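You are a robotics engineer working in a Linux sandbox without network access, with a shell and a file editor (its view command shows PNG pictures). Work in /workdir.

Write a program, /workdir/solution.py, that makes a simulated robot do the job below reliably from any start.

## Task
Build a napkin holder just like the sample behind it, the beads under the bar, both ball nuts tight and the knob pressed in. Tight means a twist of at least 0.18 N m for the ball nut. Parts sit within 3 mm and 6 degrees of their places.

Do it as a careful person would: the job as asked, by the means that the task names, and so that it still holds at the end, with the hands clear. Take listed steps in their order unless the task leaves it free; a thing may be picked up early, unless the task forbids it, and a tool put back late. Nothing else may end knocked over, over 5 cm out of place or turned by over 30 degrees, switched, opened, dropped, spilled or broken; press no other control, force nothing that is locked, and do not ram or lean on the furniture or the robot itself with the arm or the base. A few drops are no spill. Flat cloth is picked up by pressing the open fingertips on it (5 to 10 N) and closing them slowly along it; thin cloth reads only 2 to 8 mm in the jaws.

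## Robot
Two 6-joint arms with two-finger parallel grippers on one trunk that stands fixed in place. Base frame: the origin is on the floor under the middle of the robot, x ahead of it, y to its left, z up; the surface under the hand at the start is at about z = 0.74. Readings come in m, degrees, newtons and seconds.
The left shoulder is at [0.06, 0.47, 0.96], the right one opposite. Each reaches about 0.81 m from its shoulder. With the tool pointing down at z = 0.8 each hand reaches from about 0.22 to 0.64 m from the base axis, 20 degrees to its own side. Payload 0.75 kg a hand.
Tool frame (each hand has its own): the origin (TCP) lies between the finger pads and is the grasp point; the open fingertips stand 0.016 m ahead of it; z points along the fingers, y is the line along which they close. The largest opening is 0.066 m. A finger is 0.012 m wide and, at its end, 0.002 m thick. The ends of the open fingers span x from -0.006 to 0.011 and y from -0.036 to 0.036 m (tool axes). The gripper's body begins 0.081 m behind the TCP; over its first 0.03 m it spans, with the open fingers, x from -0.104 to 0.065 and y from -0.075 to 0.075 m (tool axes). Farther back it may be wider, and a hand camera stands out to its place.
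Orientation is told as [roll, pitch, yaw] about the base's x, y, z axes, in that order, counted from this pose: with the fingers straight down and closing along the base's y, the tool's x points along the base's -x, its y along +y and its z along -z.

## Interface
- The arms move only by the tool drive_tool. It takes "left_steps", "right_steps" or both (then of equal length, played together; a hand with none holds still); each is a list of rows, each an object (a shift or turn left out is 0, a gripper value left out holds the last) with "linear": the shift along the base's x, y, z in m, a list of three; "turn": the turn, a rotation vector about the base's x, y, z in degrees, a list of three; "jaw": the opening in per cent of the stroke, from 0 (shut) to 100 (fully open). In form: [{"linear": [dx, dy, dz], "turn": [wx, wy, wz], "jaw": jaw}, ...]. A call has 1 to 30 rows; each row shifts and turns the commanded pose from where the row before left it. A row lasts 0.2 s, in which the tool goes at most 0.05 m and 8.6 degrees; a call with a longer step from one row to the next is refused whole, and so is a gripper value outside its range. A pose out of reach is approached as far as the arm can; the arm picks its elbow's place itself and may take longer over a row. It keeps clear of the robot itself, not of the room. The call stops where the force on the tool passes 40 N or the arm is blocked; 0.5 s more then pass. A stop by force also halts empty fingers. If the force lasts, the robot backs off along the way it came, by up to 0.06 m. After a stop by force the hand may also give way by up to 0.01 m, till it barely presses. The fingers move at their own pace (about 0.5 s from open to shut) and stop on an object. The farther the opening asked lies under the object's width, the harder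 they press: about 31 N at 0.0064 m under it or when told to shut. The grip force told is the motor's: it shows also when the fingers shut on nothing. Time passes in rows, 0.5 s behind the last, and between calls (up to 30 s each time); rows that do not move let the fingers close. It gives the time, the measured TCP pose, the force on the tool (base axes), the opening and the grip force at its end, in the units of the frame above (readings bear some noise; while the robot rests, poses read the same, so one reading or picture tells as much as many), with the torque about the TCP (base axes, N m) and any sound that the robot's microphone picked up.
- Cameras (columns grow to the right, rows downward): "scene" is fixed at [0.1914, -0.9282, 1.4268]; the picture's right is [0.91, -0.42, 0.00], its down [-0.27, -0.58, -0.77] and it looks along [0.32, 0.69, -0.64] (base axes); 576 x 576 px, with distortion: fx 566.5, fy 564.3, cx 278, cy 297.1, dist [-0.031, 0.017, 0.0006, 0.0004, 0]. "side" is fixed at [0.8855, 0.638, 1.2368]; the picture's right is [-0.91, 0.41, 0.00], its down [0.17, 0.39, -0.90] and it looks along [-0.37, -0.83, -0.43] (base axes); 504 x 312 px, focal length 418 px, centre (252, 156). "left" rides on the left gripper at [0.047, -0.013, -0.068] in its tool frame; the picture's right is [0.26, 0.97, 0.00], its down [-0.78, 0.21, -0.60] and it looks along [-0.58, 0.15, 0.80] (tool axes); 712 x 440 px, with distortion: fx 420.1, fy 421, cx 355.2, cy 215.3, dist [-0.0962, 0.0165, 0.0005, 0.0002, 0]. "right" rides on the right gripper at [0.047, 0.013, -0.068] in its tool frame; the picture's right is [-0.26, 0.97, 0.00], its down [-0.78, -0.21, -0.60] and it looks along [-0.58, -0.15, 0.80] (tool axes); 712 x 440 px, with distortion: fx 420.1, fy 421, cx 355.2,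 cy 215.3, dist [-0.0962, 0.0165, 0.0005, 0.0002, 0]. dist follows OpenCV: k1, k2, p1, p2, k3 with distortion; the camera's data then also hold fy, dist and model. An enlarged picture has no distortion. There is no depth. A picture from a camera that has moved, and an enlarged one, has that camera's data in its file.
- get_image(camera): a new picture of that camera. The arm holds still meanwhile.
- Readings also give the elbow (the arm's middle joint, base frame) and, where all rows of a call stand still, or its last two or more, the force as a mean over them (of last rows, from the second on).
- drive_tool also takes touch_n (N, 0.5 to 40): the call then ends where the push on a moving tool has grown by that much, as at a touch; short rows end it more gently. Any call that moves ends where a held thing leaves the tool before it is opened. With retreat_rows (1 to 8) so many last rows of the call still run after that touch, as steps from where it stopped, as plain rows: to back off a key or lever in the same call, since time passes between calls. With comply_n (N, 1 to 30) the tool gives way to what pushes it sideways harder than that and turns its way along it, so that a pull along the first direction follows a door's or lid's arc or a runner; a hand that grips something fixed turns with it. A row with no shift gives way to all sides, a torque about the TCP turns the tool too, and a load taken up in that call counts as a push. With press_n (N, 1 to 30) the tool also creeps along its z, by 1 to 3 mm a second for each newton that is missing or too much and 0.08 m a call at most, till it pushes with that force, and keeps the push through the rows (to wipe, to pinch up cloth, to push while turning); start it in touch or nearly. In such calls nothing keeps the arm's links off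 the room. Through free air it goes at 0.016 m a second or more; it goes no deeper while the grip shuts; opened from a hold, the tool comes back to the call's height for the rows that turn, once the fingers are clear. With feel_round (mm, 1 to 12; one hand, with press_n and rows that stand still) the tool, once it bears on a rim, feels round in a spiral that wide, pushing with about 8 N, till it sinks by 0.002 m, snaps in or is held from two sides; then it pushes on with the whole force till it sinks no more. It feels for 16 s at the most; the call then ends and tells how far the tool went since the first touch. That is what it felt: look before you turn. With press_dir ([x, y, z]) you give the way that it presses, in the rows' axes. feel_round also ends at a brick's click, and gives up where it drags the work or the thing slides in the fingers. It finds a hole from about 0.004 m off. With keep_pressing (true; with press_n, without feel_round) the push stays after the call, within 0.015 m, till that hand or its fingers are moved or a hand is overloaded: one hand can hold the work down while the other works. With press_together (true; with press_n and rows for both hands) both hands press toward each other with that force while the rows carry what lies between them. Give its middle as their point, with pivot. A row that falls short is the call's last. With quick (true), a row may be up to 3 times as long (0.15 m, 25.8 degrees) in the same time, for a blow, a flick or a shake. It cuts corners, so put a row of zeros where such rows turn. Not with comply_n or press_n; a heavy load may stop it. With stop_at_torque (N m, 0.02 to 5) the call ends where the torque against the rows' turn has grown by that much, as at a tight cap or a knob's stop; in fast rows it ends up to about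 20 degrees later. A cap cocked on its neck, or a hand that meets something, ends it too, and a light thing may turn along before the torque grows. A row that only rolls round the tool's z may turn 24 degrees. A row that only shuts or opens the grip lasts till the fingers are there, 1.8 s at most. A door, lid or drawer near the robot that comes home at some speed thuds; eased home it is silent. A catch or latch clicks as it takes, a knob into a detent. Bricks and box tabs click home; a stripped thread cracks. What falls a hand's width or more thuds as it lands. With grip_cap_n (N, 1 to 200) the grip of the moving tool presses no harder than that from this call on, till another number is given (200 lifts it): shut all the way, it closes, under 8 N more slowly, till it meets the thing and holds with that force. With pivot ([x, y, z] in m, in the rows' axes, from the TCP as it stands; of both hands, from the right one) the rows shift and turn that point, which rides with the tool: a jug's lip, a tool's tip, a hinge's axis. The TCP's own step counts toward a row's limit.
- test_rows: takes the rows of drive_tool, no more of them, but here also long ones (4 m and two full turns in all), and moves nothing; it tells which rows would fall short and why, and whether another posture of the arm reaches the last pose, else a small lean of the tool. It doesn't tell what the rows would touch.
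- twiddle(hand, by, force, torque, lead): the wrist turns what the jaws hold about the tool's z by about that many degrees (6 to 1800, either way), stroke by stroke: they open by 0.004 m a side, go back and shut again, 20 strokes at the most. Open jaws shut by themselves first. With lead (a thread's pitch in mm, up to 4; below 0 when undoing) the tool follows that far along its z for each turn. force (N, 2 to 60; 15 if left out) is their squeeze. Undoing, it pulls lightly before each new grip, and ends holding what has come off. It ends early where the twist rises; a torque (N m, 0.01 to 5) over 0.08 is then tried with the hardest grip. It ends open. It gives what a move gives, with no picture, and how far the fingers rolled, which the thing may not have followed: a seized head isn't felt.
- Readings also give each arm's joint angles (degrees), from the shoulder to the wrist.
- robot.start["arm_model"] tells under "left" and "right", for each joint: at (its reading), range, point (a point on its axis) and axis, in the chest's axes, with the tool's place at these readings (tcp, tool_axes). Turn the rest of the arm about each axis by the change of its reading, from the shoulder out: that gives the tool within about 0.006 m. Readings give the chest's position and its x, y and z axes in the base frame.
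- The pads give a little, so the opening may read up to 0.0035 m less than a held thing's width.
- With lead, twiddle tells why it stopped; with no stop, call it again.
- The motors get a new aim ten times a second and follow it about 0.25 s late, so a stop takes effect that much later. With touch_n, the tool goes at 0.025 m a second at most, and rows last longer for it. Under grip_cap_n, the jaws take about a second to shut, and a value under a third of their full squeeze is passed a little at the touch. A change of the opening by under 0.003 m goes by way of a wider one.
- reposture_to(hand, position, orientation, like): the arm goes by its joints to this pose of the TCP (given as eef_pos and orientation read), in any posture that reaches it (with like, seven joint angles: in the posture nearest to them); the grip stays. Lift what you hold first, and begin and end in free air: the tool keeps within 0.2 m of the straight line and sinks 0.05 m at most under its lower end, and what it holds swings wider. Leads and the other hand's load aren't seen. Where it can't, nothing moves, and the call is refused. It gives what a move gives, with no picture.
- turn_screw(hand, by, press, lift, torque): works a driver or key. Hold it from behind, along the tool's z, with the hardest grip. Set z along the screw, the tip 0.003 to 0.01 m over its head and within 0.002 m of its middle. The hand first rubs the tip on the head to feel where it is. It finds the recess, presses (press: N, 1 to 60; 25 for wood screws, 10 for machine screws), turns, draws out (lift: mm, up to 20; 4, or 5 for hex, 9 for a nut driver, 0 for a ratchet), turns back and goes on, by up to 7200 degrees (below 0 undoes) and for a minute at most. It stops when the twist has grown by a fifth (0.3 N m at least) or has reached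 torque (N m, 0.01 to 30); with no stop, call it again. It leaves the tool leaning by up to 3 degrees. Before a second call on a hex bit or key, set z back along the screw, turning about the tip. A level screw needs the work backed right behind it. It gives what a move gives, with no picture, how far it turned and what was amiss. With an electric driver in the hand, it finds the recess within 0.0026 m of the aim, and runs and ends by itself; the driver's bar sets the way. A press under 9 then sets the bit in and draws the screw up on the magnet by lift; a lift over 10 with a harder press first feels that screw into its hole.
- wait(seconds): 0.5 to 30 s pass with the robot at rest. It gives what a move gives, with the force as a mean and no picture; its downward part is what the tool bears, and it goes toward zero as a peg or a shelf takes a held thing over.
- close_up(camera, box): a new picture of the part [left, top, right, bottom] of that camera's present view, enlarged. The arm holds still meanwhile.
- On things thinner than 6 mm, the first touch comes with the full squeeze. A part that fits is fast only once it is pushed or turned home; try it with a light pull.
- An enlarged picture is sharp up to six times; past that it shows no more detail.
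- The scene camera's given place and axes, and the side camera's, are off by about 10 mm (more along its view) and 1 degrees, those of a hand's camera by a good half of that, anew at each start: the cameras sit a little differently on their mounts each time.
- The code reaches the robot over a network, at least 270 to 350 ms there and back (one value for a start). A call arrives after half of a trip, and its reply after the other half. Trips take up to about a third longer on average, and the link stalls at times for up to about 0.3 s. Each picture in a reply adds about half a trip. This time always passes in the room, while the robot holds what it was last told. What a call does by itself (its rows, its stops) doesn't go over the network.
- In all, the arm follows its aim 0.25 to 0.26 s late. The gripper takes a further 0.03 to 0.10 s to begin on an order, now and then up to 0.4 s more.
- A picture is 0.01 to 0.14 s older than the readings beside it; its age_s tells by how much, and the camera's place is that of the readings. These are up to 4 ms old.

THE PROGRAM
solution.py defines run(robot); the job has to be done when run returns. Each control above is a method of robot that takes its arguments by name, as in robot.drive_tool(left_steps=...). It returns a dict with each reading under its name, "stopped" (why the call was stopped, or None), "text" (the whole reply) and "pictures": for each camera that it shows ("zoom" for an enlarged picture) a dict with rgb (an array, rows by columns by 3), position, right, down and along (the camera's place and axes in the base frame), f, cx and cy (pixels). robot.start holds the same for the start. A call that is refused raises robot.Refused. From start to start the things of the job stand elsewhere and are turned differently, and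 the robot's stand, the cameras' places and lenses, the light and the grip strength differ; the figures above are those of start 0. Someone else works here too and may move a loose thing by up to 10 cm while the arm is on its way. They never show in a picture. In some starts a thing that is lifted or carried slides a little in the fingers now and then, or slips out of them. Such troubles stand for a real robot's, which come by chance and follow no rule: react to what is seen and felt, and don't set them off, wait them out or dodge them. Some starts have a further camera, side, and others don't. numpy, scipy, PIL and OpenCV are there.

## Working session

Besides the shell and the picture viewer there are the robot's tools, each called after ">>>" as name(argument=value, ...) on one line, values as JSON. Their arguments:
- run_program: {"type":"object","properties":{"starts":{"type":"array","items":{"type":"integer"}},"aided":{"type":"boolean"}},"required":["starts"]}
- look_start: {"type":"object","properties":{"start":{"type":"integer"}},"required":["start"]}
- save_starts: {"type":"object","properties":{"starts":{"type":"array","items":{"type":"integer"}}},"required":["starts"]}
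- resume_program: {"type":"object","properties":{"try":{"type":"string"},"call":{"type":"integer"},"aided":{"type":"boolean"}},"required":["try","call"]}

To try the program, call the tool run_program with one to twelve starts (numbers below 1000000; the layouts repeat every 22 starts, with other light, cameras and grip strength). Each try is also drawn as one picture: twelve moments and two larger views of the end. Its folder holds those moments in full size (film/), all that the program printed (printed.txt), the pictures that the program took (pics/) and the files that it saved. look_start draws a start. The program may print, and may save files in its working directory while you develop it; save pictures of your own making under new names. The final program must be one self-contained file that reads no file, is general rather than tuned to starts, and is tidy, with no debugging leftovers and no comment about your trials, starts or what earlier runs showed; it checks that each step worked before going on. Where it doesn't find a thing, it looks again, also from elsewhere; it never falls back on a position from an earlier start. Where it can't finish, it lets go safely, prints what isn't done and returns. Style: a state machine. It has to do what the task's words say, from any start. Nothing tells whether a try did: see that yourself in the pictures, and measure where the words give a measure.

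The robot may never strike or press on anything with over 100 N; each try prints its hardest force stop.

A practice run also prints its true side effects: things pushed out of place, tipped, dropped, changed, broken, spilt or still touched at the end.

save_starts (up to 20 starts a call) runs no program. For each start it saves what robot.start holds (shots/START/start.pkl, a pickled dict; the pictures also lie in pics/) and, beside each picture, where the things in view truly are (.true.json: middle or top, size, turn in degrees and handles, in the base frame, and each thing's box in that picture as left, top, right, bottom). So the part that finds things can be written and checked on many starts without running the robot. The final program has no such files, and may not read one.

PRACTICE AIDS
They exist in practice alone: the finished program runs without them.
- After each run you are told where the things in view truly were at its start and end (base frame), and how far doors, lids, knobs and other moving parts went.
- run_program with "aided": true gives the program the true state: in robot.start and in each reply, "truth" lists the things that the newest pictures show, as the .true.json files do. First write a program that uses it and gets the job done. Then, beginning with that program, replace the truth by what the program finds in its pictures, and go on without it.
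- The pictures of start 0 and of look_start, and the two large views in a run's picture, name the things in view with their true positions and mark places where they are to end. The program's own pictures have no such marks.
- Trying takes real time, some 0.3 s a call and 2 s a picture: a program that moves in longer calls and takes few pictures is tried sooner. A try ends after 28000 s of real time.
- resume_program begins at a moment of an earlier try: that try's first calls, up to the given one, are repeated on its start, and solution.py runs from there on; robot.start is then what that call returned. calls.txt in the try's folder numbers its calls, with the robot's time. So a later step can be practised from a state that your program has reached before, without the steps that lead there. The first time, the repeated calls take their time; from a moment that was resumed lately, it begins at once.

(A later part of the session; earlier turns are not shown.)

```bash
cd /workdir; cat src/i_eyes.py src/d_calibration.py
```

```text
# ---------------------------------------------------------------- looking

WORK = vec(0.17, -0.78, TABLE_Z), vec(0.85, 0.5, TRAY_Z)     # where the arms can get at things
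SURE, LIKELY = 0.8, 0.5                                      # the worth of a fit beyond doubt, and of one worth a closer look


class Eyes:
    """Takes the pictures and keeps the belief and the world in step with them."""

    def __init__(self, robot, belief, world):
        self.robot, self.belief, self.world = robot, belief, world
        self.told_scene = camera_pose(robot.start["pictures"]["scene"])
        belief.reset("scene", np.zeros(6), np.r_[0.01, 0.01, 0.015, vec(1, 1, 1) * DEG])
        self.refuted, self.casts = [], {"scene": [], "left": [], "right": []}

    def cast(self, camera):
        return np.median(self.casts[camera] or [(0, 0)], 0)

    def balance(self, camera, view, fixture):
        """Learn a camera's colour cast from the top of the rack or the tray."""
        pixels = view.project(apply(fixture.T, BASE_AREA))
        pixels = pixels[view.shows(pixels)]
        if fixture.tint is GREY_GREEN and len(pixels) > 300:
            self.casts[camera].append(np.median(-np.diff(np.log(view.sample(pixels) + 4)), 0) - BOARD_HUES)

    def scene_camera(self, error):
        return nudged(self.told_scene, error)

    def scene_views(self, corners=None):
        """The scene camera's picture, followed by enlargements that cover the table between two corners."""
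        views = [View(self.robot.get_image(camera="scene")["pictures"]["scene"])]
        self.align(views)
        if corners is not None:
            x, y = np.meshgrid(*(np.arange(corners[0][i], corners[1][i], 0.02) for i in (0, 1)))
            for box in tiles(views[0], views[0].project(np.c_[x.ravel(), y.ravel(), np.full(x.size, TRAY_Z)])):
                views.append(self.enlarged(box))
        return views

    def enlarged(self, box):
        view = View(self.robot.close_up(camera="scene", box=box)["pictures"]["zoom"], self.cast("scene"))
        view.T = self.scene_camera(self.belief["scene"]) @ inv(self.told_scene) @ view.T
        return view

    def scene_close_up(self, point):
        """An enlargement of the scene camera's picture about a point."""
        view = self.scene_views()[0]
        middle = np.clip(view.project(point)[0], 80, (view.width - 80, view.height - 80))
        return self.enlarged([int(edge) for edge in (*(middle - 80), *(middle + 80))])

    def align(self, views):
        """Give the scene camera's views the pose and the colour cast that it is now believed to have."""
        change = self.scene_camera(self.belief["scene"]) @ inv(views[0].T)
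        for view in views:
            view.T, view.cast = change @ view.T, self.cast("scene")

    def sighting(self, fixture, assumed, camera, names):
        """The pose at which the fixture appears to a camera that is assumed to stand at a given pose."""
        return (lambda *values: assumed @ inv(camera(*values[:-1])) @ level_pose(values[-1], fixture.level)), names + [fixture.name]

    def find_fixture(self, fixture, views, camera, names, corners=WORK):
        """Search the views for a fixture, whatever was known of its place; tells whether it was found."""
        taken = [other for other in self.world.fixtures if other is not fixture and other.found]
        fit = spot_fixture(views, fixture, self.world.dressed(fixture), corners, taken)
        if fit:
            self.belief.reset(fixture.name, vec(*fit.T[:2, 3], yaw_of(fit.T)), vec(0.05, 0.05, 0.2))
            seen, noise = fit.measurement()
            self.belief.update(*self.sighting(fixture, views[0].T, camera, names), seen, noise + spread(0.0005, 0.1))
        return fit is not None

    def confirm(self, fixture, views):
        """Tells whether the scene camera's views show a fixture where it is believed to stand."""
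        function, names = self.sighting(fixture, views[0].T, self.scene_camera, ["scene"])
        flat = overhead(views, *around(fixture.T[:3, 3], 0.23), 0.0015)
        fit = locate(flat, self.world.dressed(fixture), fixture.T, spread((0.004, 0.004, 0.003), (0.5, 0.5, 1.5)),
                     self.world.screens(flat, fixture.T, 0.2, fixture, *(part for part in self.world.parts if part.seat)))
        log("confirm", fixture.name, "%.2f/%d" % (fit.support, fit.count), difference(fit.T, fixture.T) * U6)  #dbg
        if fit.support < 0.55:
            return False
        self.belief.loosen(fixture.name, vec(0.001, 0.001, 0.5 * DEG))
        seen, noise = fit.measurement()
        return self.belief.update(function, names, seen, noise + spread(0.001, 0.2), 60) < 60

    def base_drawn(self, T, rod):
        """The base has been drawn to about T by a rod, and may have turned about that more or less than foreseen."""
        self.belief.reset("base", vec(*T[:2, 3], yaw_of(T)), vec(0.003, 0.003, 0.01))
        swivel = np.r_[np.cross(UP, -T[:3, :3] @ RODS[rod])[:2], 1] * 6 * DEG
        self.belief.covariance[np.ix_(*[self.belief.slots["base"]] * 2)] += np.outer(swivel, swivel)

    def hand_view(self, arm, picture=None):
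        picture = picture or self.robot.get_image(camera=arm.hand)["pictures"][arm.hand]
        arm.q = arm.agreed(arm.q, camera_pose(picture) @ inv(arm.told_mount), 0.5)
        view = View(picture, self.cast(arm.hand))
        view.T = arm.mount
        view.blind = cv2.dilate(view.covered(finger_solids(arm.width), SAME).astype(np.uint8), np.ones((7, 7), np.uint8)) > 0
        view.T = arm.T @ arm.mount
        return view

    def learn_mount(self, arm, picture=None):
        """Tell from the outline of the fingers how the camera sits on the hand; tells whether they were made out."""
        view = View(picture or self.robot.get_image(camera=arm.hand)["pictures"][arm.hand])
        assumed = view.T = arm.mount
        fit = locate(view, [(finger_edges(arm.width), SAME)], SAME, spread(0.007, 0.6, assumed[:3, 3], SAME))
        log("mount", arm.hand, fit.support, fit.count)  #dbg
        if fit.support > 0.5:
            seen, noise = fit.measurement()
            self.belief.update(lambda error: assumed @ inv(nudged(arm.told_mount, error)), arm.names[2:], seen,
                               noise + spread(0.0004, 0.25))
        return fit.support > 0.5

    def outline_shown(self, view, fixture, T):
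        """How many points of a fixture's outline the view would show if its camera stood at T."""
        view = copy.copy(view)
        view.T = T
        members, screens = self.world.landmarks(view, fixture)
        return len(contour(view, members, fixture.T, screens)[0])

    def displays(self, view, part):
        """Whether the view would show enough of a part to tell by."""
        screens = self.world.screens(view, part.T, part.kind.length / 2 + 0.01, part)
        return len(contour(view, part.members, part.T, screens, 3.0)[0]) > 45

    def look(self, arm):
        """Take a picture with the hand's camera and learn from the fixtures in it; view.marks lists those made out."""
        view = self.hand_view(arm)
        camera = arm.camera_function(arm.q)
        report = []  #dbg
        for fixture in self.world.fixtures[:3]:
            self.belief.loosen(fixture.name, fixture.loose)
            function, names = self.sighting(fixture, view.T, camera, arm.names)
            T, doubt = self.belief.predict(function, names)
            if self.outline_shown(view, fixture, view.T) < 70:
                continue
            members, screens = self.world.landmarks(view, fixture)
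            floor = spread(0.0002, 0.04, view.T[:3, 3], T)
            doubt = doubt * 2 + floor * 4
            fit = locate(view, members, T, doubt, screens, np.trace(doubt[:3, :3]) > 0.003 ** 2)
            if fit.support < 0.7:
                shifted_fit = locate(view, members, T, doubt + spread((0.012, 0.012, 1e-4), (0.01, 0.01, 5)), screens)
                if shifted_fit.support > max(fit.support + 0.12, 0.65) and shifted_fit.count > 100:
                    fit = shifted_fit
                    self.belief.loosen(fixture.name, vec(0.02, 0.02, 0.15))
                    report.append("shifted")  #dbg
            seen, noise = fit.measurement()
            surprise = -1  #dbg
            if fit.support > 0.55:
                surprise = self.belief.update(function, names, seen, noise + floor, 30)
                if surprise > 30 and fit.support > 0.7:
                    self.belief.loosen(fixture.name, vec(0.005, 0.005, 0.05))
                    surprise = self.belief.update(function, names, seen, noise + floor, 60)
                    report.append("loosened")  #dbg
                if surprise < 60:
                    view.marks.append(fixture)
                view.T = arm.T @ arm.mount
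                self.balance(arm.hand, view, fixture)
            report.append("%s %.2f/%d/%.0f" % (fixture.name, fit.support, fit.count, surprise))  #dbg
        log("look", arm.hand, *report)  #dbg
        note_view(self, arm, view)  #dbg
        return view

    def check_hold(self, view, arm):
        """Measure how the held part sits in the fingers; tells whether it could be made out."""
        part = arm.held
        pad = apply(arm.T, TIP - mm(0, 0, 3))
        fits, fit = [], None
        for shift, turn, enough in ((0.001, 2.0, 0.8), (0.004, 9.0, 0.7), (0.012, 9.0, 0)):
            axes = np.kron(np.eye(2), arm.T[:3, :3])
            turns_by = 0.02 if part.kind is NUT else vec(0.35, 1, 0.35) * turn
            doubt = carried(axes @ spread((shift, 0.0004, shift), turns_by) @ axes.T, pad, part.T[:3, 3])
            fits.append(locate(view, part.members, part.T, doubt, (), shift > 0.002))
            fit = fits[-1] if fit is None or fits[-1].support > fit.support + 0.08 else fit
            if fit.support > enough:
                break
        log("hold", part.kind.name, [(round(f.support, 2), f.count) for f in fits], difference(inv(arm.T) @ fit.T, part.local) * U6)  #dbg
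        if fit.support > 0.5:
            part.move(fit.T, arm=arm)
        note_part(part)  #dbg
        return fit.support > 0.5

    def inspect(self, view, seat, least=LIKELY):
        """Measure how high the part stands in a seat; tells whether it is there."""
        part = seat.part
        T = pose(seat.T[:3, 3] + UP * (part.T - seat.T)[2, 3], part.T[:3, :3])
        tilt = 2.5 if part.kind.length > 0.06 else 1.0
        doubt = spread((0.0005, 0.0005, 0.003), (tilt, tilt, 0.7), T[:3, 3] - UP * part.kind.depth, T)
        fit = match_part(view, self.world, part, T, doubt)
        log("inspect", part.kind.name, "%.2f %.2f/%d" % (fit.worth, fit.support, fit.count), difference(fit.T, pose(seat.T[:3, 3], T[:3, :3])) * U6)  #dbg
        if fit.worth > least:
            part.move(fit.T, seat)
        note_part(part)  #dbg
        return fit.worth > least

    def follow_nut(self, arm, seat):
        """Find the nut that the hand works on, which also tells where its rod has got to; tells whether it is there."""
        view, nut = self.hand_view(arm), seat.part
        fit = locate(view, nut.members, nut.T, spread((0.004, 0.004, 0.003), 0.1))
        log("nut", "%.2f/%d" % (fit.support, fit.count), (fit.T - seat.T)[:3, 3] * 1e3, "in hand", apply(inv(arm.T), fit.T[:3, 3]) * 1e3)  #dbg
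        note_view(self, arm, view)  #dbg
        if fit.support > 0.62:
            self.base_drawn(shifted(seat.fixture.T, (fit.T - seat.T)[:3, 3]), int(seat.local[0, 3] > 0))
            nut.move(fit.T, seat)
        note_part(nut)  #dbg
        return fit.support > 0.62

    def search(self, view, part, zone):
        """The best fit of a loose part in an overhead view, among all the ways in which it can lie."""
        kind, best = part.kind, None
        for rests in (kind.rests[:1], kind.rests[1:]):
            if rests and (best is None or best.worth < SURE):
                best = max(spot_part(view, self.world, part, rests, 4, zone) + [best] * bool(best), key=lambda fit: fit.worth, default=None)
        return best

    def refind(self, view, part, reach):
        """Find a part in a hand's picture, within reach of where it was thought to be; tells whether it is there."""
        T, world = part.T, self.world
        fit = match_part(view, world, part, T, spread((0.002, 0.002, 0.0005), (0.7, 0.7, 1) if part.seat else (1.5, 1.5, 2)))
        log("refind", part.kind.name, "%.2f %.2f/%d" % (fit.worth, fit.support, fit.count), difference(fit.T, T) * U6)  #dbg
        if not part.seat and fit.support > 0.88 and fit.count > 60:
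            fit.worth = max(fit.worth, 0.7)
        seated = part.seat is not None and fit.worth > LIKELY
        if not seated and (fit.worth < SURE or part.kind.length > 0.1):
            flat = overhead([view], *around(T[:3, 3], reach + part.kind.length / 2 + 0.01), 0.001)
            rough = self.search(flat, part, lambda points: np.linalg.norm((points - T[:3, 3])[:, :2], axis=1) < reach)
            if rough:
                turned = pose(UP * nearest_rest(part.kind, rough.T)[0][2, 3], rough.T[:3, :3])
                other = identify(view, world, Relief(world.things(part)), part, view.project(rough.T[:3, 3]), turned)
                log("  other", "%.2f %.2f %.2f/%d" % (rough.worth, other.worth, other.support, other.count), difference(other.T, T) * U6)  #dbg
                fit = other if other.worth > fit.worth + 0.02 else fit
        found = fit.worth > LIKELY and fit.count > 30
        if found:
            part.move(fit.T, part.seat if seated else None)
        note_part(part)  #dbg
        return found

    def doubted(self, kind, points):
        """Whether a part of this kind has been looked for in vain at each of the points."""
        return np.any([np.linalg.norm((points - place)[..., :2], axis=-1) < 0.015 for other, place in self.refuted if other is kind], 0)

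    def find_parts(self, views, parts, margin, corners=WORK):
        """Make sure of these parts, and look for the missing ones in the rack and up to margin outside the fixtures' outline."""
        world = self.world
        flat = overhead(views, *corners, 0.001)
        for part in [part for part in parts if part.local is not None and steep(flat, part.T[:3, 3])]:
            if match_part(flat, world, part, part.T, spread((0.003, 0.003, 0.001), (0.7, 0.7, 2))).worth < 0.8 * LIKELY:
                log("gone", part.kind.name, part.T[:3, 3])  #dbg
                part.lose()
        self.find_stored(flat, parts)
        for sure in (True, False):
            absent = set()
            for part in sorted(parts, key=lambda part: -part.kind.length):
                if part.local is None and part.kind not in absent:
                    fit = self.search(flat, part, lambda points: (world.beyond(points) < margin) & steep(flat, points)
                                      & ~self.doubted(part.kind, points))
                    log("search", part.kind.name, fit and (round(float(fit.worth), 2), fit.T[:3, 3] * 1e3, fit.T[2, :3]))  #dbg
                    if fit and fit.worth > (SURE if sure or part.kind is RAIL else 0.72 if part.kind.tint in (PALE, DARK) else LIKELY):
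                        part.move(fit.T)
                    else:
                        absent.add(part.kind)
                        parts = [other for other in parts if other.kind is not part.kind or fit and fit.worth > LIKELY / 2]

    def review(self, views):
        """See whether the spindles that no rail holds still stand; those that don't seem to have to be checked again."""
        world = self.world
        flat = overhead(views, *around(world.base.T[:3, 3], 0.2), 0.001)
        rails = [seat.local[0, 3] for seat in world.seats if seat.kind is RAIL and seat.part]
        for seat in world.seats:
            if seat.done and seat.kind in SPINDLES and seat.local[0, 3] not in rails:
                fit = match_part(flat, world, seat.part, seat.T, spread(0.001, 0.5), False)
                log("review", seat.kind.name, "%.2f %.2f/%d" % (fit.worth, fit.support, fit.count))  #dbg
                seat.done = fit.support > 0.5

    def find_seated(self, view, parts, seats):
        """Look for missing parts in these seats."""
        for seat, part in itertools.product(seats, parts):
            if not seat.part and part.local is None and part.kind is seat.kind:
                part.move(seat.T, seat)
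                if not self.inspect(view, seat, 0.62):
                    part.move(None)

    def find_stored(self, view, parts):
        """Look for missing parts in the rack; a spindle's wood is judged against the rack's own colour."""
        ground = view.project(apply(self.world.rack.T, BASE_AREA))
        ground = ground[view.shows(ground)]
        for seat in self.world.stores:
            kinds = SPINDLES if seat.kind in SPINDLES else [seat.kind]
            missing = [part for part in parts if part.local is None and part.kind in kinds]
            if missing and not seat.part and len(ground) > 50 and steep(view, seat.T[:3, 3]):
                fit = match_part(view, self.world, missing[0], seat.T, spread(0.001, 0.5), False)
                v, u = np.nonzero(within(view, fit.pixels))
                if fit.support > 0.62 and fit.count > 20 and len(u):
                    pale = paleness(view, np.c_[u, v]) - paleness(view, ground) > 0.95
                    kind = min(kinds, key=lambda kind: (bool(self.doubted(kind, seat.T[:3, 3])), (kind.tint is PALE) != pale))
                    log("stored", kind.name, "%.2f %.2f" % (fit.support, paleness(view, np.c_[u, v]) - paleness(view, ground)))  #dbg
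                    for part in [part for part in missing if part.kind is kind and (pale or kind in SPINDLES)][:1]:
                        part.move(seat.T, seat)

    def sample_woods(self, view):
        """How pale each of the sample's spindles looks beside the others; not a number for those that are hidden.

        From above, their tips show in the rails' holes; a view from lower down shows their sides."""
        sample, woods = self.world.sample, []
        fit = locate(view, sample.members, sample.T, spread((0.005, 0.005, 0.002), (0.3, 0.3, 1)))
        eye = apply(inv(fit.T), view.T[:3, 3])
        overhead_view = unit(eye - UP * 0.08)[2] > 0.66
        tip = np.array([1.2 * MM * heading(angle) for angle in range(6)]) + UP * (PALE_SPINDLE.high[2] + 0.0007)
        for shape, M in sample.members:
            if any(shape is kind.shape for kind in SPINDLES):
                side = np.outer(np.linspace(-27, 27, 28) * MM, UP) + 0.007 * unit((eye - M[:3, 3]) * vec(1, 1, 0))
                points = M[:3, 3] + (tip if overhead_view else side)
                hidden = np.any([other.hides(apply(inv(N), eye), apply(inv(N), points), 0.002) for other, N in sample.members
                                 if (other is NUT.shape if overhead_view else N is not M)], 0)
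                pixels = view.project(apply(fit.T, points))
                pixels = pixels[view.shows(pixels) & ~hidden]
                woods.append(paleness(view, pixels) if len(pixels) > 5 and fit.support > 0.6 else math.nan)
        woods = np.array(woods)
        log("sample", "%.2f/%d" % (fit.support, fit.count), unit(eye - UP * 0.08)[2], woods)  #dbg
        return woods - (np.nanmin(woods) + np.nanmax(woods)) / 2 if np.isfinite(woods).sum() > 3 else woods * math.nan


# ---------------------------------------------------------------- calibration


class Belief:
    """A joint Gaussian belief about named groups of numbers, fed with seen poses."""

    def __init__(self):
        self.mean, self.covariance, self.slots = np.zeros(0), np.zeros((0, 0)), {}

    def __getitem__(self, name):
        return self.mean[self.slots[name]]

    def reset(self, name, mean, sigma):
        if name not in self.slots:
            self.slots[name] = np.arange(len(mean)) + len(self.mean)
            self.mean = np.pad(self.mean, (0, len(mean)))
            self.covariance = np.pad(self.covariance, (0, len(mean)))
        slot = self.slots[name]
        self.mean[slot] = mean
        self.covariance[slot] = self.covariance[:, slot] = 0
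        self.loosen(name, sigma)

    def loosen(self, name, sigma):
        self.covariance[self.slots[name], self.slots[name]] += np.square(sigma)

    def linearise(self, function, names, at=None):
        """A pose as a function of the named groups: its value, and how it is nudged by each number of the belief."""
        values = (self.mean if at is None else at).copy()
        T = function(*(values[self.slots[name]] for name in names))
        J = np.zeros((6, len(values)))
        for i in np.concatenate([self.slots[name] for name in names]):
            values[i] += 1e-5
            other = function(*(values[self.slots[name]] for name in names))
            values[i] -= 1e-5
            turn = other[:3, :3] @ T[:3, :3].T
            J[:, i] = np.r_[other[:3, 3] - T[:3, 3], turn[2, 1], turn[0, 2], turn[1, 0]] / 1e-5
        return T, J

    def predict(self, function, names):
        T, J = self.linearise(function, names)
        return T, J @ self.covariance @ J.T

    def update(self, function, names, seen, noise, gate=math.inf, at=None):
        """Take in a seen value of the pose, unless it is too unlikely; tells how unlikely it was."""
        around = self.mean if at is None else at
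        for _ in range(2 if at is None else 1):
            T, J = self.linearise(function, names, around)
            miss = difference(seen, T) - J @ (self.mean - around)
            S = np.linalg.inv(J @ self.covariance @ J.T + noise)
            gain = self.covariance @ J.T @ S
            around = self.mean + gain @ miss
        surprise = float(miss @ S @ miss)
        if surprise < gate:
            self.mean = around
            keep = np.eye(len(around)) - gain @ J
            self.covariance = keep @ self.covariance @ keep.T + gain @ noise @ gain.T
        return surprise


def level_pose(place, z):
    return pose((place[0], place[1], z), rot_z(place[2]))


def camera_pose(picture):
    u, _, vt = np.linalg.svd(np.c_[picture["right"], picture["down"], picture["along"]])
    return pose(picture["position"], u @ vt)


def tool_reading(reply, hand):
    turn = Rotation.from_euler("xyz", reply[hand + "_orientation"], degrees=True).as_matrix()
    return pose(reply[hand + "_eef_pos"], turn @ TOOL_DOWN)
```

```bash
cd /workdir; cat src/e_arm.py; cat src/f_kit.py
```

```text
# ---------------------------------------------------------------- arms

DEAD_BAND = vec(0.27, 0.65, 0.6, 0.1, 0.2, 0.3) * DEG       # how far a joint's command must lead before it follows
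RUN_UP = vec(0.9, 1.9, 2.0, 0.5, 0.9, 1.6) * DEG           # a swing of the command that surely crosses that band
GIVE = vec(0, 0.13, 0.2, 0.7, 0.6, 0) * DEG                # how far a joint sags for each N m
EASY_LOW = vec(-100, -60, 32, -115, 15, -167) * DEG
EASY_HIGH = vec(100, 63, 150, 115, 118, 167) * DEG
SWAY = np.interp(np.arange(15), (0, 3, 9, 13, 14), (0, 1, -1, 0.3, 0))
STROKE = 0.066
BEAM = vec(0.183, 0.864)                                    # the front and the top of the beam that carries the shoulders
HAND_BALLS = mm((4, -41, -9, 13), (4, 41, -9, 13), (-41, 0, -149, 45), (28, 0, -115, 23))


def clear_of_beam(T):
    """How far the hand is from the robot's beam, at a pose or a stack of them."""
    centres = T[..., ::2, :3] @ HAND_BALLS[:, :3].T + T[..., ::2, 3:]
    return (np.linalg.norm(np.maximum(centres - BEAM[:, None], 0), axis=-2) - HAND_BALLS[:, 3]).min(-1)


class Trouble(Exception):
    """Something is not as it should be; the job has to get its bearings again."""


class Arm:
    """One arm with its gripper and camera. Poses are true ones; joint angles are as the motors read them."""

    def __init__(self, robot, belief, hand):
        self.robot, self.belief, self.hand = robot, belief, hand
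        start = robot.start
        self.kinematics = Kinematics(start["arm_model"][hand], start["chest position"])
        self.shoulder = self.kinematics.shoulder
        self.told_mount = inv(tool_reading(start, hand)) @ camera_pose(start["pictures"][hand])
        self.names = [hand + " offsets", hand + " stand", hand + " mount"]
        belief.reset(self.names[0], np.zeros(6), vec(1.2, 0.7, 0.7, 2.5, 2.5, 2.5) * DEG)
        belief.reset(self.names[1], np.zeros(6), np.r_[0.008, 0.005, 0.003, vec(0.4, 0.4, 0.01) * DEG])
        belief.reset(self.names[2], np.zeros(6), np.r_[0.005, 0.005, 0.007, vec(0.5, 0.5, 0.5) * DEG])
        self.held, self.snapped = None, False
        self.idling = [0.06, 0.06]      # torques that the last joint has needed to turn freely, in N m
        self.read(start)
        self.aim = self.q - self.sag(self.q)
        self.planned = self.q
        self.axis = -UP      # the commanded direction of the fingers

    # what the readings mean

    def read(self, reply):
        told = self.kinematics.from_reading(reply[self.hand + "_joint angles"])
        self.q = self.agreed(told, tool_reading(reply, self.hand), 0.4)
        self.width = reply[self.hand + "_gripper_width"]
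        self.squeeze = reply[self.hand + "_finger_force"]
        self.force = np.array(reply[self.hand + "_force"], float)
        self.moment = np.array(reply[self.hand + "_moment"], float)

    def agreed(self, q, told_pose, share):
        """Joint angles between q and those of a told pose of the tool."""
        J = self.kinematics.jacobian(q) * vec(1, 1, 1, 0.25, 0.25, 0.25)[:, None]
        miss = difference(told_pose, self.kinematics.forward(q)) * vec(1, 1, 1, 0.25, 0.25, 0.25)
        return q + share * np.linalg.solve(J.T @ J + 1e-4 * np.eye(6), J.T @ miss)

    def sag(self, q):
        T, points, axes = self.kinematics.chain(q)
        torque = np.zeros(6)
        for centre, mass, last in (((points[1] + points[2]) / 2, 0.8, 2), ((points[2] + points[3]) / 2, 0.9, 3),
                                   (0.6 * points[3] + 0.4 * T[:3, 3], 0.9, 6)):
            arm = centre - points[:last]
            torque[:last] += 9.8 * mass * (arm[:, 0] * axes[:last, 1] - arm[:, 1] * axes[:last, 0])
        return GIVE * torque

    def stand(self, error):
        R = rot(error[3:])
        return pose(self.shoulder + error[:3] - R @ self.shoulder, R)

    def tool_at(self, q):
        return self.stand(self.belief[self.names[1]]) @ self.kinematics.forward(q + self.belief[self.names[0]])

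    def camera_function(self, q):
        return lambda offsets, stand, mount: (self.stand(stand) @ self.kinematics.forward(q + offsets)
                                              @ nudged(self.told_mount, mount))

    @property
    def T(self):
        return self.tool_at(self.q)

    @property
    def mount(self):
        return nudged(self.told_mount, self.belief[self.names[2]])

    def solve(self, T):
        """The joint readings that put the tool at T, a pose or a stack of them."""
        return self.kinematics.inverse(inv(self.stand(self.belief[self.names[1]])) @ T) - self.belief[self.names[0]]

    def joints_for(self, T, slack=0.0):
        """The joint readings for a pose, or None if it is out of easy reach."""
        q = self.solve(T)
        return q if (q > EASY_LOW - slack).all() and (q < EASY_HIGH + slack).all() and clear_of_beam(T) > 0.003 else None

    def strain(self, T, slack=0.0):
        """How awkward each pose of a stack is; infinite where it is out of easy reach by more than the slack."""
        q = self.solve(T)
        room = np.nan_to_num(np.minimum(q - EASY_LOW, EASY_HIGH - q), nan=-1.0)
        room = np.concatenate([room, 15 * (clear_of_beam(T)[..., None] - 0.012)], -1)
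        cost = (np.maximum(1 - room / (18 * DEG), 0) ** 2).sum(-1) + np.nan_to_num(0.2 * q[..., 3] ** 2 + 0.03 * q[..., 5] ** 2)
        return np.where((room > -slack).all(-1), cost + 5 * (room < 0).any(-1), np.inf)

    def outlook(self, T, points):
        """For each pose of a stack, the share of the points that the camera has in view over the fingers."""
        cameras = T @ self.mount
        seen = (points - cameras[:, None, :3, 3]) @ cameras[:, :3, :3]
        x, y = (seen[..., i] / np.maximum(seen[..., 2], 1e-3) for i in (0, 1))
        return ((np.abs(x) < 0.8) & (y > -0.5) & (y < -0.2)).mean(1)

    # motion

    def play(self, rows, jaw=None, rest=0, **options):
        """Drive these rows, then stand still for rest rows; a held part that is gone is struck from the world."""
        rows = rows + [{} for _ in range(rest if rows else max(rest, 1))]
        if jaw is not None:
            rows[0] = {**rows[0], "jaw": float(np.clip(jaw / STROKE * 100, 0, 100))}
        for first in range(0, len(rows), 30):
            reply = self.robot.drive_tool(**{self.hand + "_steps": rows[first:first + 30]}, **options)
            self.read(reply)
            self.snapped |= "snap" in reply["text"]
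            if "out of reach" in reply["text"]:
                reply = {**reply, "stopped": reply["stopped"] or f"the {self.hand} hand cannot get there"}
            log_reply(self, reply)  #dbg
            if reply["stopped"]:
                self.lose_aim()
                break
        part = self.held
        if part and self.width < 0.002:
            part.lose()
            raise Trouble(f"the {part.kind.name} slipped out of the fingers")
        return reply

    def send(self, steps, jaw=None, rest=0, **options):
        """Nudge the commanded pose by these steps, a row or more for each."""
        rows, command = [], self.kinematics.forward(self.aim)
        for step in steps:
            pieces = math.ceil(max(norm(step[:3]) / 0.049, norm(step[3:]) / (8.5 * DEG), 1e-6))
            rows += [{"linear": (step[:3] / pieces).tolist(), "turn": (step[3:] / pieces / DEG).tolist()}] * pieces
            command, self.axis = nudged(command, step), rot(step[3:]) @ self.axis
        aim = self.kinematics.inverse(command)
        self.aim = self.aim if np.isnan(aim).any() else aim
        return self.play(rows, jaw, rest, **options)

    def lose_aim(self):
        """After the robot has changed its command by itself, tell it from how hard the tool is pushed."""
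        self.planned = self.q
        self.aim = self.q - self.sag(self.q) - GIVE * 1.4 * (self.kinematics.jacobian(self.q)[:3].T @ self.force)
        self.axis = self.kinematics.forward(self.aim)[:3, 2]

    def roll(self, angle, rate, **options):
        """Turn the last joint alone by the angle, at most by rate in each row."""
        count = max(math.ceil(abs(angle) / rate), 1)
        self.aim, self.planned = (q + vec(0, 0, 0, 0, 0, angle) for q in (self.aim, self.planned))
        return self.play([{"turn": (self.axis * angle / count / DEG).tolist()}] * count, **options)

    def bear(self, force, **options):
        """Move the command so that the tool, if it is blocked, presses down the harder by that force, and not sideways."""
        change = GIVE * (self.kinematics.jacobian(self.q)[:3].T @ (-UP * force))
        commands = [self.kinematics.forward(self.aim + change * share) for share in np.linspace(0, 1, 2 + int(abs(force) / 8))]
        return self.send([difference(b, a) for a, b in zip(commands, commands[1:])], **options)

    def sway(self, nudge, depth):
        """Sink by that depth, nudging the tool to and fro by the joints of the wrist, which follow their command closely."""
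        J, weights = self.kinematics.jacobian(self.q), vec(1, 1, 1, 0.03, 0.03, 0.1)
        wrist = np.r_[0, 0, 0, np.linalg.lstsq(J[:, 3:] * weights[:, None], nudge * weights, rcond=None)[0]]
        change = np.linalg.solve(J, np.r_[-UP * depth, 0, 0, 0])
        aims = self.aim + np.outer(SWAY, wrist) + np.outer(np.linspace(0, 1, len(SWAY)), change)
        commands, self.planned = [self.kinematics.forward(aim) for aim in aims], self.planned + change
        return self.send([difference(b, a) for a, b in zip(commands, commands[1:])])

    def relax(self, depth):
        """Have the command lead by the arm's sag alone, so that the tool will creep no farther than that depth."""
        goal = shifted(self.kinematics.forward(self.q - self.sag(self.q)), -UP * depth)
        self.planned = self.q
        return self.send([difference(goal, self.kinematics.forward(self.aim))])

    def drive(self, path, jaw=None, rest=0, run_up=None, **options):
        """Follow a joint path through free air, the command leading by the joints' sag and friction.

        With run_up, each joint comes to its last angle from the side that those signs give."""
        q = self.planned
        lag = np.clip(self.aim - q + self.sag(q), -DEAD_BAND, DEAD_BAND)
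        aims = [self.aim]
        for target in path:
            lag = np.clip(lag + 12 * np.where(np.abs(target - q) > 0.02 * DEG, target - q, 0), -DEAD_BAND, DEAD_BAND)
            q = target
            aims.append(q - self.sag(q) + lag)
        if run_up is not None:
            lag = run_up * DEAD_BAND
            aims[-1:] = [q - self.sag(q) + lag - run_up * RUN_UP * share for share in (1, 1, 0.6, 0.25, 0)]
        commands = [self.kinematics.forward(aim) for aim in aims]
        reply = self.send([difference(b, a) for a, b in zip(commands, commands[1:])], jaw, rest, **options)
        if reply["stopped"]:
            raise Trouble(reply["stopped"])
        self.planned, self.aim = self.q, self.q - self.sag(self.q) + lag

    def slide(self, shifts, jaw=None, rest=0, turn=np.zeros(3), **options):
        """Shift the command, a row for each shift; the first row also makes the turn."""
        true = self.kinematics.jacobian(self.q + self.belief[self.names[0]])
        told = self.kinematics.jacobian(self.q)
        rates = rot(self.belief[self.names[1]][3:]) @ (true @ np.linalg.inv(told))[:3, :3]
        steps = [np.r_[np.linalg.solve(rates, shift), 0, 0, 0] for shift in shifts]
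        steps[0][3:] = turn
        planned = self.kinematics.inverse(nudged(self.kinematics.forward(self.planned), sum(steps)))
        self.planned = self.planned if np.isnan(planned).any() else planned
        return self.send(steps, jaw, rest, **options)

    def straight(self, start, end, step=0.02):
        """The joint path of a straight move, or None where it leaves the arm's reach."""
        d = difference(end, start)
        n = math.ceil(max(norm(d[:3]) / step, norm(d[3:]) / (7 * DEG), 1e-6))
        path = [self.joints_for(nudged(start, d * (i + 1) / n), 4 * DEG) for i in range(n)]
        return None if any(q is None for q in path) else path

    def swing(self, start, end, step=0.04):
        """The joint path of a move by the joints, eased at its end."""
        samples = [self.kinematics.forward(start + (end - start) * s) for s in np.linspace(0, 1, 7)]
        rates = np.array([difference(a, b) for a, b in zip(samples, samples[1:])]) * 6
        n = math.ceil(max(np.linalg.norm(rates[:, :3], axis=1).max() / step,
                          np.linalg.norm(rates[:, 3:], axis=1).max() / (7.6 * DEG), np.abs(end - start).max() / (12 * DEG), 1e-6))
        shares = np.r_[np.arange(1, n) / n, 1 - 0.3 / n, 1] if n > 1 else [1.0]
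        return [start + (end - start) * s for s in shares]

    def sides(self, q, direction):
        """The way in which each joint turns as the tool goes on in that direction."""
        rates = np.linalg.solve(self.kinematics.jacobian(q), np.r_[direction, 0, 0, 0])
        return np.where(rates > -0.3, 1.0, -1.0)

    def settle(self, T, point, within, span=0.0):
        """Bring a point of the tool so near over where the pose T has it, ready to go down; span weighs the tool's turn.

        The joints stick and slip, so the tool comes in afresh, always from the same side, until it happens to stop right."""
        place = apply(T, point)
        side = unit(np.cross(UP, place - self.shoulder))
        for attempt in range(8):
            miss, turn = place - apply(self.T, point), difference(T, self.T)[3:]
            if norm(np.r_[miss[:2], 0.15 * miss[2], span * turn * vec(0.3, 0.3, 1)]) < within * (1 + 0.08 * attempt):
                break
            share, turn = (1.0, 0.75, 0.55)[min(attempt, 2)], turn * (norm(turn) > 0.3 * DEG)
            miss = place - apply(nudged(self.T, np.r_[0, 0, 0, turn]), point)
            shifts = [0.018 * UP, miss * share - 0.007 * side, np.zeros(3), 0.007 * side - 0.006 * UP] + [-0.004 * UP] * 3
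            stop = self.slide(shifts, rest=1, turn=turn * share)["stopped"]
            if stop or self.force[2] > 14:
                raise Trouble(stop or f"the {self.hand} hand ran into something")
            self.planned = self.q
        log("  settle", attempt, miss * 1e3, difference(T, self.T)[3:] / DEG)  #dbg


# ---------------------------------------------------------------- kinds of parts

TEAL = (-2.5, -3.0, -0.6), (1.5, -0.22, 0.4)        # bounds on the hues of View.hues
BRASS = (-1.8, 0.05, 0.52), (1.5, 0.8, 3.0), (0.5, -0.05, 0.28), (2.0, 0.25, 3.0)
PALE = (-0.7, 0.08, 0.1), (1.2, 0.42, 0.58)
DARK = (-3.0, 0.06, -0.1), (-0.2, 0.55, 0.4)
WALNUT = (-1.5, 0.1, -0.1), (0.05, 0.5, 0.3)
GREY_GREEN = (-0.4, -0.25, -0.15), (1.0, 0.1, 0.24)
BOARD_HUES = vec(-0.03, 0.05)                       # of the rack and the tray, to a camera with no colour cast

TIP = mm(3.1, 0, 16)                                # the middle of the fingertips' ends, in the tool's axes
ON_SIDE = rot_x(math.pi / 2)
HALF_TURNS = [np.eye(3), rot_z(math.pi), rot_x(math.pi), rot_y(math.pi)]


def turns(step, over=360):
    return [rot_z(a * DEG) for a in range(0, over, step)]


class Grasp:
    """A way to pinch a part: the tool's pose T in the part's axes, the width there, and the gap left beside it when open.

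    With a fitting grasp the part can be put in its place. A skewed one turns into its plain one as the fingers shut."""

    def __init__(self, T, width, cost=0.0, fitting=True, gap=4 * MM, plain=None):
        self.T, self.width, self.cost, self.fitting, self.gap, self.plain = T, width, cost, fitting, gap, plain or self


def pinch(width, floor, tilt, along=0, cost=0.0, fitting=True, frame=np.eye(3), skews=()):
    """Grasps that close along the frame's y, tilted along its x, with the fingers' lowest corner at the height floor."""
    t = tilt * DEG
    T = pose(mm(along + 3.5 * math.sin(t), 0, floor + 5 * abs(math.sin(t))), tool_axes(0, t)) @ pose(-TIP)
    plain = Grasp(pose(R=frame) @ T, width * MM, cost + ((tilt - 6) / 35) ** 2, fitting)
    grasps, middle = [plain], pose(mm(along, 0, floor + 4))
    for yaw, lean in skews:
        skewed = shifted(middle @ pose(R=rot_z(yaw * DEG) @ rot_x(lean * DEG)) @ inv(middle) @ T, mm(0, 0, 0.1 * abs(lean)))
        grasps.append(Grasp(pose(R=frame) @ skewed, plain.width, abs(yaw) / 10 + abs(lean) / 5, fitting,
                            (4 + 0.1 * abs(yaw) + 0.08 * abs(lean)) * MM, plain))
    return grasps


class Kind:
    """What is known of a sort of part: its looks, the turns that leave it the same, how it can lie and be held."""

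    def __init__(self, name, shape, tint, alike, rests, grasps, stands=True):
        self.name, self.shape, self.tint, self.grasps, self.stands = name, shape, tint, sum(grasps, []), stands
        self.alike = np.array([pose(R=R) for R in alike])
        self.rests = [pose(mm(0, 0, height), R) for R, height in rests]
        corners = np.vstack(shape.solids)
        self.low, self.high = corners.min(0), corners.max(0)
        self.length, self.depth = float((self.high - self.low).max()), -self.low[2]
        self.round = len(alike) > 4
        steps = [np.linspace(a, b, math.ceil((b - a) / 0.014) + 1) for a, b in zip(self.low, self.high)]
        self.bulk = np.array(list(itertools.product(*steps)))

    def resting(self, rests):
        """These rests, turned about the vertical in steps so fine that one of them matches."""
        step = 3 if self.length > 0.1 else 6 if self.length > 0.05 else 15
        poses = []
        for rest in rests:
            over = step if self.round and abs(rest[2, 2]) > 0.99 else 360 if len(self.alike) == 24 else 180
            poses += [pose(R=R) @ rest for R in turns(step, over)]
        return poses


def ring_kind(name, tint, shape, radius, half_height, floor):
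    grasps = [pinch(2 * radius, floor + raised, tilt, cost=0.5 * raised)
              for tilt in (-45, -30, -15, 0, 8, 16, 24, 32, 45, 60) for raised in (0, 1.5)]
    grasps += [pinch(2 * radius, floor + raised, tilt, fitting=False) for tilt in (-90, -75, 75, 90) for raised in (0, 2)]
    grasps += [pinch(2 * half_height, -2, tilt, along, 1.0, False, ON_SIDE) for tilt in (0, 20) for along in (-3, 0, 3)]
    return Kind(name, shape, tint, [R @ F for R in turns(15) for F in HALF_TURNS[::2]],
                [(np.eye(3), half_height), (ON_SIDE, radius)], grasps)


def strip_kind(name, tint, shape, half_width, places):
    skews = sorted({(yaw * k, lean * j) for yaw, lean in ((12, 0), (24, 0), (0, 8), (0, 15), (15, 8), (24, 15))
                    for k in (-1, 1) for j in (-1, 1)})
    grasps = [pinch(2 * half_width, -4.5, tilt, along, (along / 25) ** 2 * 0.5, abs(along) <= 22, skews=skews * (tilt > 10))
              for tilt in (-15, 0, 10, 20, 30, 38) for along in places]
    grasps += [pinch(2 * half_width, -1.5, tilt, along, 1.5 + (along / 25) ** 2 * 0.5, abs(along) <= 22)
               for tilt in (0, 15) for along in places]
    grasps += [pinch(12, 2, tilt, along, (along / 25) ** 2 * 0.5, False, ON_SIDE) for tilt in (0, 15, 30) for along in places]
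    return Kind(name, shape, tint, HALF_TURNS, [(np.eye(3), 6), (ON_SIDE, half_width)], grasps)


def spindle_kind(name, tint):
    grasps = [pinch(13, floor, tilt, cost=cost + 1.5 * (tilt < -9)) for floor, cost in ((-3, 0.0), (7, 0.3), (22.5, 1.2))
              for tilt in (-55, -40, -8, 0, 6, 12, 18, 28, 40, 55)]
    return Kind(name, spindle_shape(), tint, [R @ F for R in turns(15) for F in HALF_TURNS[::2]], [(ON_SIDE, 6.5)],
                grasps, stands=False)


BEAD = ring_kind("bead", TEAL, bead_shape(), 9.4, 6, -4.5)
COLLAR = ring_kind("collar", BRASS, collar_shape(), 8, 4, -2.8)
BAR = strip_kind("bar", TEAL, bar_shape(), 12, (-84, -55, -22, 0, 22, 55, 84))
RAIL = strip_kind("rail", PALE, rail_shape(), 11, (-68, -45, -18, 0, 18, 45, 68))
DARK_SPINDLE = spindle_kind("dark spindle", DARK)
PALE_SPINDLE = spindle_kind("pale spindle", PALE)
PLATE = Kind("name plate", plate_shape(), PALE, HALF_TURNS[:2], [(np.eye(3), 14), (ON_SIDE, 3)],
             [pinch(6, 2, tilt, along, (along / 20) ** 2 * 0.5, skews=[(0, lean) for lean in (-26, -21, -16, -11, -6, 6, 11, 16, 21, 26)])
              for tilt in (-15, 0, 10, 20, 30, 40, 50) for along in (-28, -14, 0, 14, 28)])
NUT = Kind("ball nut", nut_shape(), DARK, turns(15), [(np.eye(3), 12.5)],
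           [pinch(25, -7, 0, along=-3.1)] + [pinch(25, -7, tilt, fitting=False) for tilt in (-15, 12, 24, 35)])
KNOB = Kind("knob", knob_shape(), BRASS, turns(15), [(np.eye(3), 0), (rot_x(100 * DEG), 7.5), (rot_x(math.pi), 23)],
            [pinch(22, 12, tilt, cost=1.5 * (tilt < 0)) for tilt in (-50, -35, -15, 0, 8, 16, 24, 35, 50)], stands=False)
SPINDLES = (DARK_SPINDLE, PALE_SPINDLE)


# ---------------------------------------------------------------- the holder


class Seat:
    """A place for a part in a fixture. Going down, the part first meets something at the first of the heights entries."""

    def __init__(self, kind, local, entries, push):
        self.kind, self.local, self.entries, self.push = kind, local, mm(*entries), push
        self.fixture, self.part, self.failures = None, None, 0
        self.snug = self.fast = False       # whether the part has been felt to meet its stop, and felt or heard to be fast
        self.done = False                   # whether it has been seen to be in place

    @property
    def T(self):
        return self.fixture.T @ self.local


def holder_seats(spindle_kinds):
    """The holder's seats in the order of work; the spindles' kinds are listed hole by hole."""
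    def on_rods(kind, height, entries, push, R=None):
        return [Seat(kind, pose((x, 0, height * MM), R), entries, push) for x in (-ROD_X, ROD_X)]
    holes = [(x, y, 30 * MM) for x in (-ROD_X, ROD_X) for y in HOLES_Y]
    return [on_rods(BEAD, 6, [91.5], 0),
            [Seat(BAR, pose(mm(0, 0, 18)), [79.5], 0)],
            [Seat(kind, pose(hole), [10.5], 14) for kind, hole in zip(spindle_kinds, holes)],
            [Seat(PLATE, pose((0, SLOT_Y, 17.8 * MM)), [8], 20)],
            on_rods(RAIL, 66, [31.5, 15.5, 10.5], 30, rot_z(math.pi / 2)),
            on_rods(COLLAR, 76, [19.5], 0),
            on_rods(NUT, 92.5, [11.5], 0),
            [Seat(KNOB, pose(mm(0, 0, 24)), [8], 28)]]


def rack_seats():
    sockets = [Seat(PALE_SPINDLE, pose(mm(x, y, 30)), [10.5], 0) for x in (-30, 40) for y in (-84, -28, 28, 84)]
    return sockets + [Seat(PLATE, pose(mm(110, 0, 17.8), rot_z(math.pi / 2)), [8], 0)]


SLOT = slot_shape()
BASE_MEMBERS = [(base_shape(), SAME), (SLOT, pose((0, SLOT_Y, 0)))]
TRAY_MEMBERS = [(block_shape(150, 120, 16), SAME)]
RACK_MEMBERS = TRAY_MEMBERS + [(SLOT, pose(mm(110, 0, 0), rot_z(math.pi / 2)))] + [
    (peg_shape(), pose(mm(-105, y, 0))) for y in (-84, -28, 28, 84)]
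ON_PLINTH = pose(mm(0, 0, 20), rot_z(-35 * DEG))
SAMPLE_MEMBERS = [(block_shape(123, 128, 40), SAME)] + [(shape, ON_PLINTH @ M) for shape, M in BASE_MEMBERS + [
    (seat.kind.shape, seat.local) for group in holder_seats(SPINDLES * 4) for seat in group]]
```

```bash
cd /workdir; cat src/g_world.py; cat tools/lg.sh; cat tools/ed.py
```

```text
# ---------------------------------------------------------------- what stands on the table

AREA = vec(0.12, -0.86, TABLE_Z), vec(1.12, 0.62, TRAY_Z)


class Fixture:
    """A thing that stands flat on the table; its place is part of the belief. Its origin is the middle of its top."""

    def __init__(self, name, belief, members, level, tint, loose):
        self.name, self.belief, self.members, self.level, self.tint, self.loose = name, belief, members, level, tint, loose

    @property
    def found(self):
        return self.name in self.belief.slots

    @property
    def T(self):
        return level_pose(self.belief[self.name], self.level)

    @property
    def corners(self):
        return apply(self.T, self.members[0][0].solids[0][[1, 3, 7, 5]])


class Part:
    """A part that lies loose, sits in a seat, or is held; unseen, it has no pose."""

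    def __init__(self, kind):
        self.kind, self.members = kind, [(kind.shape, SAME)]
        self.local, self.seat, self.arm = None, None, None
        self.grasp, self.failed = None, []      # how it is held, and the arms and grasps with which something went wrong
        self.last_seen, self.sought = None, False
        self.shoves, self.stuck = 0, False      # the efforts made to get at it, and whether no way to move it was found

    def lose(self):
        self.last_seen, self.sought = self.T[:3, 3], False
        self.move(None)

    def move(self, T, seat=None, arm=None):
        if self.seat:
            self.seat.part, self.seat.done = None, False
            self.seat.fast &= seat is self.seat
        if self.arm:
            self.arm.held = None
        self.seat, self.arm = seat, arm
        self.local = inv(seat.fixture.T) @ T if seat else inv(arm.T) @ T if arm else T
        if seat:
            seat.part = self
        if arm:
            arm.held, self.stuck = self, False

    @property
    def T(self):
        return self.seat.fixture.T @ self.local if self.seat else self.arm.T @ self.local if self.arm else self.local

    @property
    def done(self):
        return bool(self.seat and self.seat.done)


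def nearest_rest(kind, T):
    """The way of lying that is nearest to the pose, and the direction in the part that would then point up."""
    options = [(rest, up) for rest in kind.rests for up in kind.alike[:, :3, :3] @ rest[2, :3]]
    return max(options, key=lambda option: option[1] @ T[2, :3])


class Relief:
    """The height of things over the table, in mm on a grid of 1 mm."""

    def __init__(self, things, ground=None):
        size = np.round((AREA[1] - AREA[0])[:2] / MM).astype(int)
        self.heights = {0: ground.heights[0].copy() if ground else np.zeros(size, np.uint8)}
        for thing in things:
            for shape, M in thing.members:
                self.add(shape, thing.T @ M)

    def add(self, shape, T):
        grid = self.heights[0]
        for corners, planes in zip(shape.solids, shape.planes()):
            cells = (apply(T, corners) - AREA[0])[:, :2] / MM
            low, high = np.clip([np.floor(cells.min(0)), np.ceil(cells.max(0))], 0, grid.shape).astype(int)
            x, y = (AREA[0][i] + (np.arange(low[i], high[i]) + 0.5) * MM - T[i, 3] for i in (0, 1))
            top, bottom = np.full((len(x), len(y)), 1.0), np.full((len(x), len(y)), -1.0)
            for (nx, ny, nz), offset in zip(planes[:, :3] @ T[:3, :3].T, planes[:, 3]):
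                z = -(nx * x[:, None] + ny * y[None, :] + offset) / (nz if abs(nz) > 1e-6 else 1e-6)
                top, bottom = (top, np.maximum(bottom, z)) if nz < -1e-6 else (np.minimum(top, z), bottom)
            height = np.where(top > bottom, np.clip(np.round((top + T[2, 3] - TABLE_Z) / MM), 0, 255), 0)
            window = grid[low[0]:high[0], low[1]:high[1]]
            np.maximum(window, height.astype(np.uint8), out=window)

    def grown(self, margin):
        if margin not in self.heights:
            step = min(margin, 2 - margin % 2)
            kernel = cv2.getStructuringElement(cv2.MORPH_RECT if margin % 8 in (1, 6) else cv2.MORPH_ELLIPSE, (2 * step + 1,) * 2)
            self.heights[margin] = cv2.dilate(self.grown(margin - step), kernel)
        return self.heights[margin]

    def cells(self, points):
        size = self.heights[0].shape
        x, y = (np.clip(((points[..., i] - AREA[0][i]) * 1000).astype(np.int32), 0, size[i] - 1) for i in (0, 1))
        return x * size[1] + y

    def top(self, points, margin=0):
        """The highest level within margin mm of each point."""
        return TABLE_Z + self.grown(margin).take(self.cells(points)) * MM

    def rooms(self, points, *margins):
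        """For each margin, how far the lowest of each set of points is above what stands within so many mm of it."""
        cells, heights = self.cells(points), ((points[..., 2] - TABLE_Z) / MM).astype(np.float32)
        return [(heights - self.grown(margin).take(cells)).min(-1) * MM for margin in margins]

    def lay(self, kind, T):
        """The pose in which a part comes to rest if lowered from T; a long one may lean on an edge."""
        rest, up = nearest_rest(kind, T)
        level = pose(T[:3, 3], turn_between(T[:3, :3] @ up, UP) @ T[:3, :3])
        if kind.length < 0.08:
            ring = np.array([T[:3, 3] + 5 * MM * heading(a) for a in range(7)])
            return shifted(level, UP * (np.median(self.top(ring)) + rest[2, 3] - T[2, 3]))
        steps = [np.linspace(a + 0.0005, b - 0.0005, math.ceil((b - a) / 0.003)) for a, b in zip(kind.low, kind.high)]
        steps[np.abs(up).argmax()] = [0.0]
        sole, laid = np.array(list(itertools.product(*steps))) - up * rest[2, 3], level
        for _ in range(2):
            points = apply(laid, sole)
            plane = linprog((0, 0, 1), -np.c_[points[:, :2] - points[:, :2].mean(0), np.ones(len(points))], -self.top(points),
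                            bounds=[(-1, 1), (-1, 1), (0, 2)]).x
            normal = unit(vec(-plane[0], -plane[1], 1))
            laid = pose((T[0, 3], T[1, 3], plane[2] + rest[2, 3] * normal[2]), turn_between(UP, normal) @ level[:3, :3])
        return laid


class World:
    """The fixtures, the parts and their seats."""

    def __init__(self, belief):
        self.base = Fixture("base", belief, BASE_MEMBERS, BASE_Z, WALNUT, vec(0.4 * MM, 0.4 * MM, 0.2 * DEG))
        still = vec(0.1 * MM, 0.1 * MM, 0.03 * DEG)
        self.rack = Fixture("rack", belief, RACK_MEMBERS, TRAY_Z, GREY_GREEN, still)
        self.tray = Fixture("tray", belief, TRAY_MEMBERS, TRAY_Z, GREY_GREEN, still)
        self.sample = Fixture("sample", belief, SAMPLE_MEMBERS, PLINTH_Z, TEAL, still)
        self.fixtures = [self.base, self.rack, self.tray, self.sample]
        self.stores = rack_seats()
        for seat in self.stores:
            seat.fixture = self.rack
        self.stages, self.parts, self.outline = [], [], None

    def lay_out(self, spindle_kinds):
        self.stages = holder_seats(spindle_kinds)
        for seat in self.seats:
            seat.fixture = self.base
        self.parts = [Part(seat.kind) for seat in self.seats]
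        self.outline = ConvexHull(np.vstack([fixture.corners for fixture in self.fixtures])[:, :2]).equations

    @property
    def seats(self):
        return [seat for stage in self.stages for seat in stage]

    @property
    def stage(self):
        """The seats that are to be filled next."""
        return next(([seat for seat in stage if not seat.done] for stage in self.stages if not all(seat.done for seat in stage)), [])

    @property
    def missing(self):
        """The parts whose places are not known, and which are needed next or have not been searched for."""
        return [part for part in self.parts if part.local is None
                and (not part.sought or any(seat.kind is part.kind for seat in self.stage))]

    def dressed(self, fixture):
        """The shapes of a fixture with the parts that sit in it; the rack's are all taken to be there until parts are known."""
        seats = [seat for seat in self.stores + self.seats if seat.fixture is fixture and (seat.part or not self.parts)]
        return fixture.members + [(seat.kind.shape, seat.local) for seat in seats]

    def things(self, *without):
        """All that stands on the table at a known place."""
        known = [fixture for fixture in self.fixtures if fixture.found]
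        known += [part for part in self.parts if part.local is not None and not part.arm]
        return [thing for thing in known if thing not in without]

    def screens(self, view, T, size, *without):
        """The shapes that may hide, from the view, some of what is within size of T."""
        eye = view.T[:3, 3]
        sight, distance = unit(T[:3, 3] - eye), norm(T[:3, 3] - eye)
        found = []
        for thing in self.things(*without) + [part for part in self.parts if part.arm and part not in without]:
            for shape, M in thing.members:
                M = thing.T @ M
                offset = M[:3, 3] - eye
                if norm(np.cross(offset, sight)) < shape.radius() + size * min(1.0, (offset @ sight + shape.radius()) / distance):
                    found.append((shape, M, 0.0015 if isinstance(thing, Part) else -0.001))
        return found

    def landmarks(self, view, fixture):
        """The shapes by which a fixture is known, the parts pressed into it included, and those that may hide them."""
        fixed = [seat for seat in self.seats if seat.fixture is fixture and seat.done and seat.push and not seat.failures]
        return (fixture.members + [(seat.kind.shape, seat.local) for seat in fixed],
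                self.screens(view, fixture.T, 0.2, fixture, *(seat.part for seat in fixed)))

    def off_base(self, points):
        """How far points lie outside the base's outline."""
        return (np.abs(apply(inv(self.base.T), points))[..., :2] - mm(100, 80)).max(-1)

    def beyond(self, points):
        """How far points lie outside the outline of the fixtures, within which there surely is table."""
        return (points[..., :2] @ self.outline[:, :2].T + self.outline[:, 2]).max(-1)
#!/bin/bash
# lg.sh run first last [extra filter]
awk -v a=$2 -v b=$3 '{n=substr($1,2)+0} n>=a && n<=b' /workdir/runs/$1/out.txt | grep -v "stored\|\] search\|STATE\|${4:-zzzz}" | cut -c1-${W:-150}
def sub(path, old, new):
    path='/workdir/src/'+path; s=open(path).read(); assert s.count(old)==1, (path, s.count(old), old); open(path,'w').write(s.replace(old,new))
def between(path, start, end, new):
    path='/workdir/src/'+path; s=open(path).read(); assert s.count(start)==1,(path,s.count(start),start); a=s.index(start); b=s.index(end,a+1) if end else len(s); open(path,'w').write(s[:a]+new+s[b:])
```

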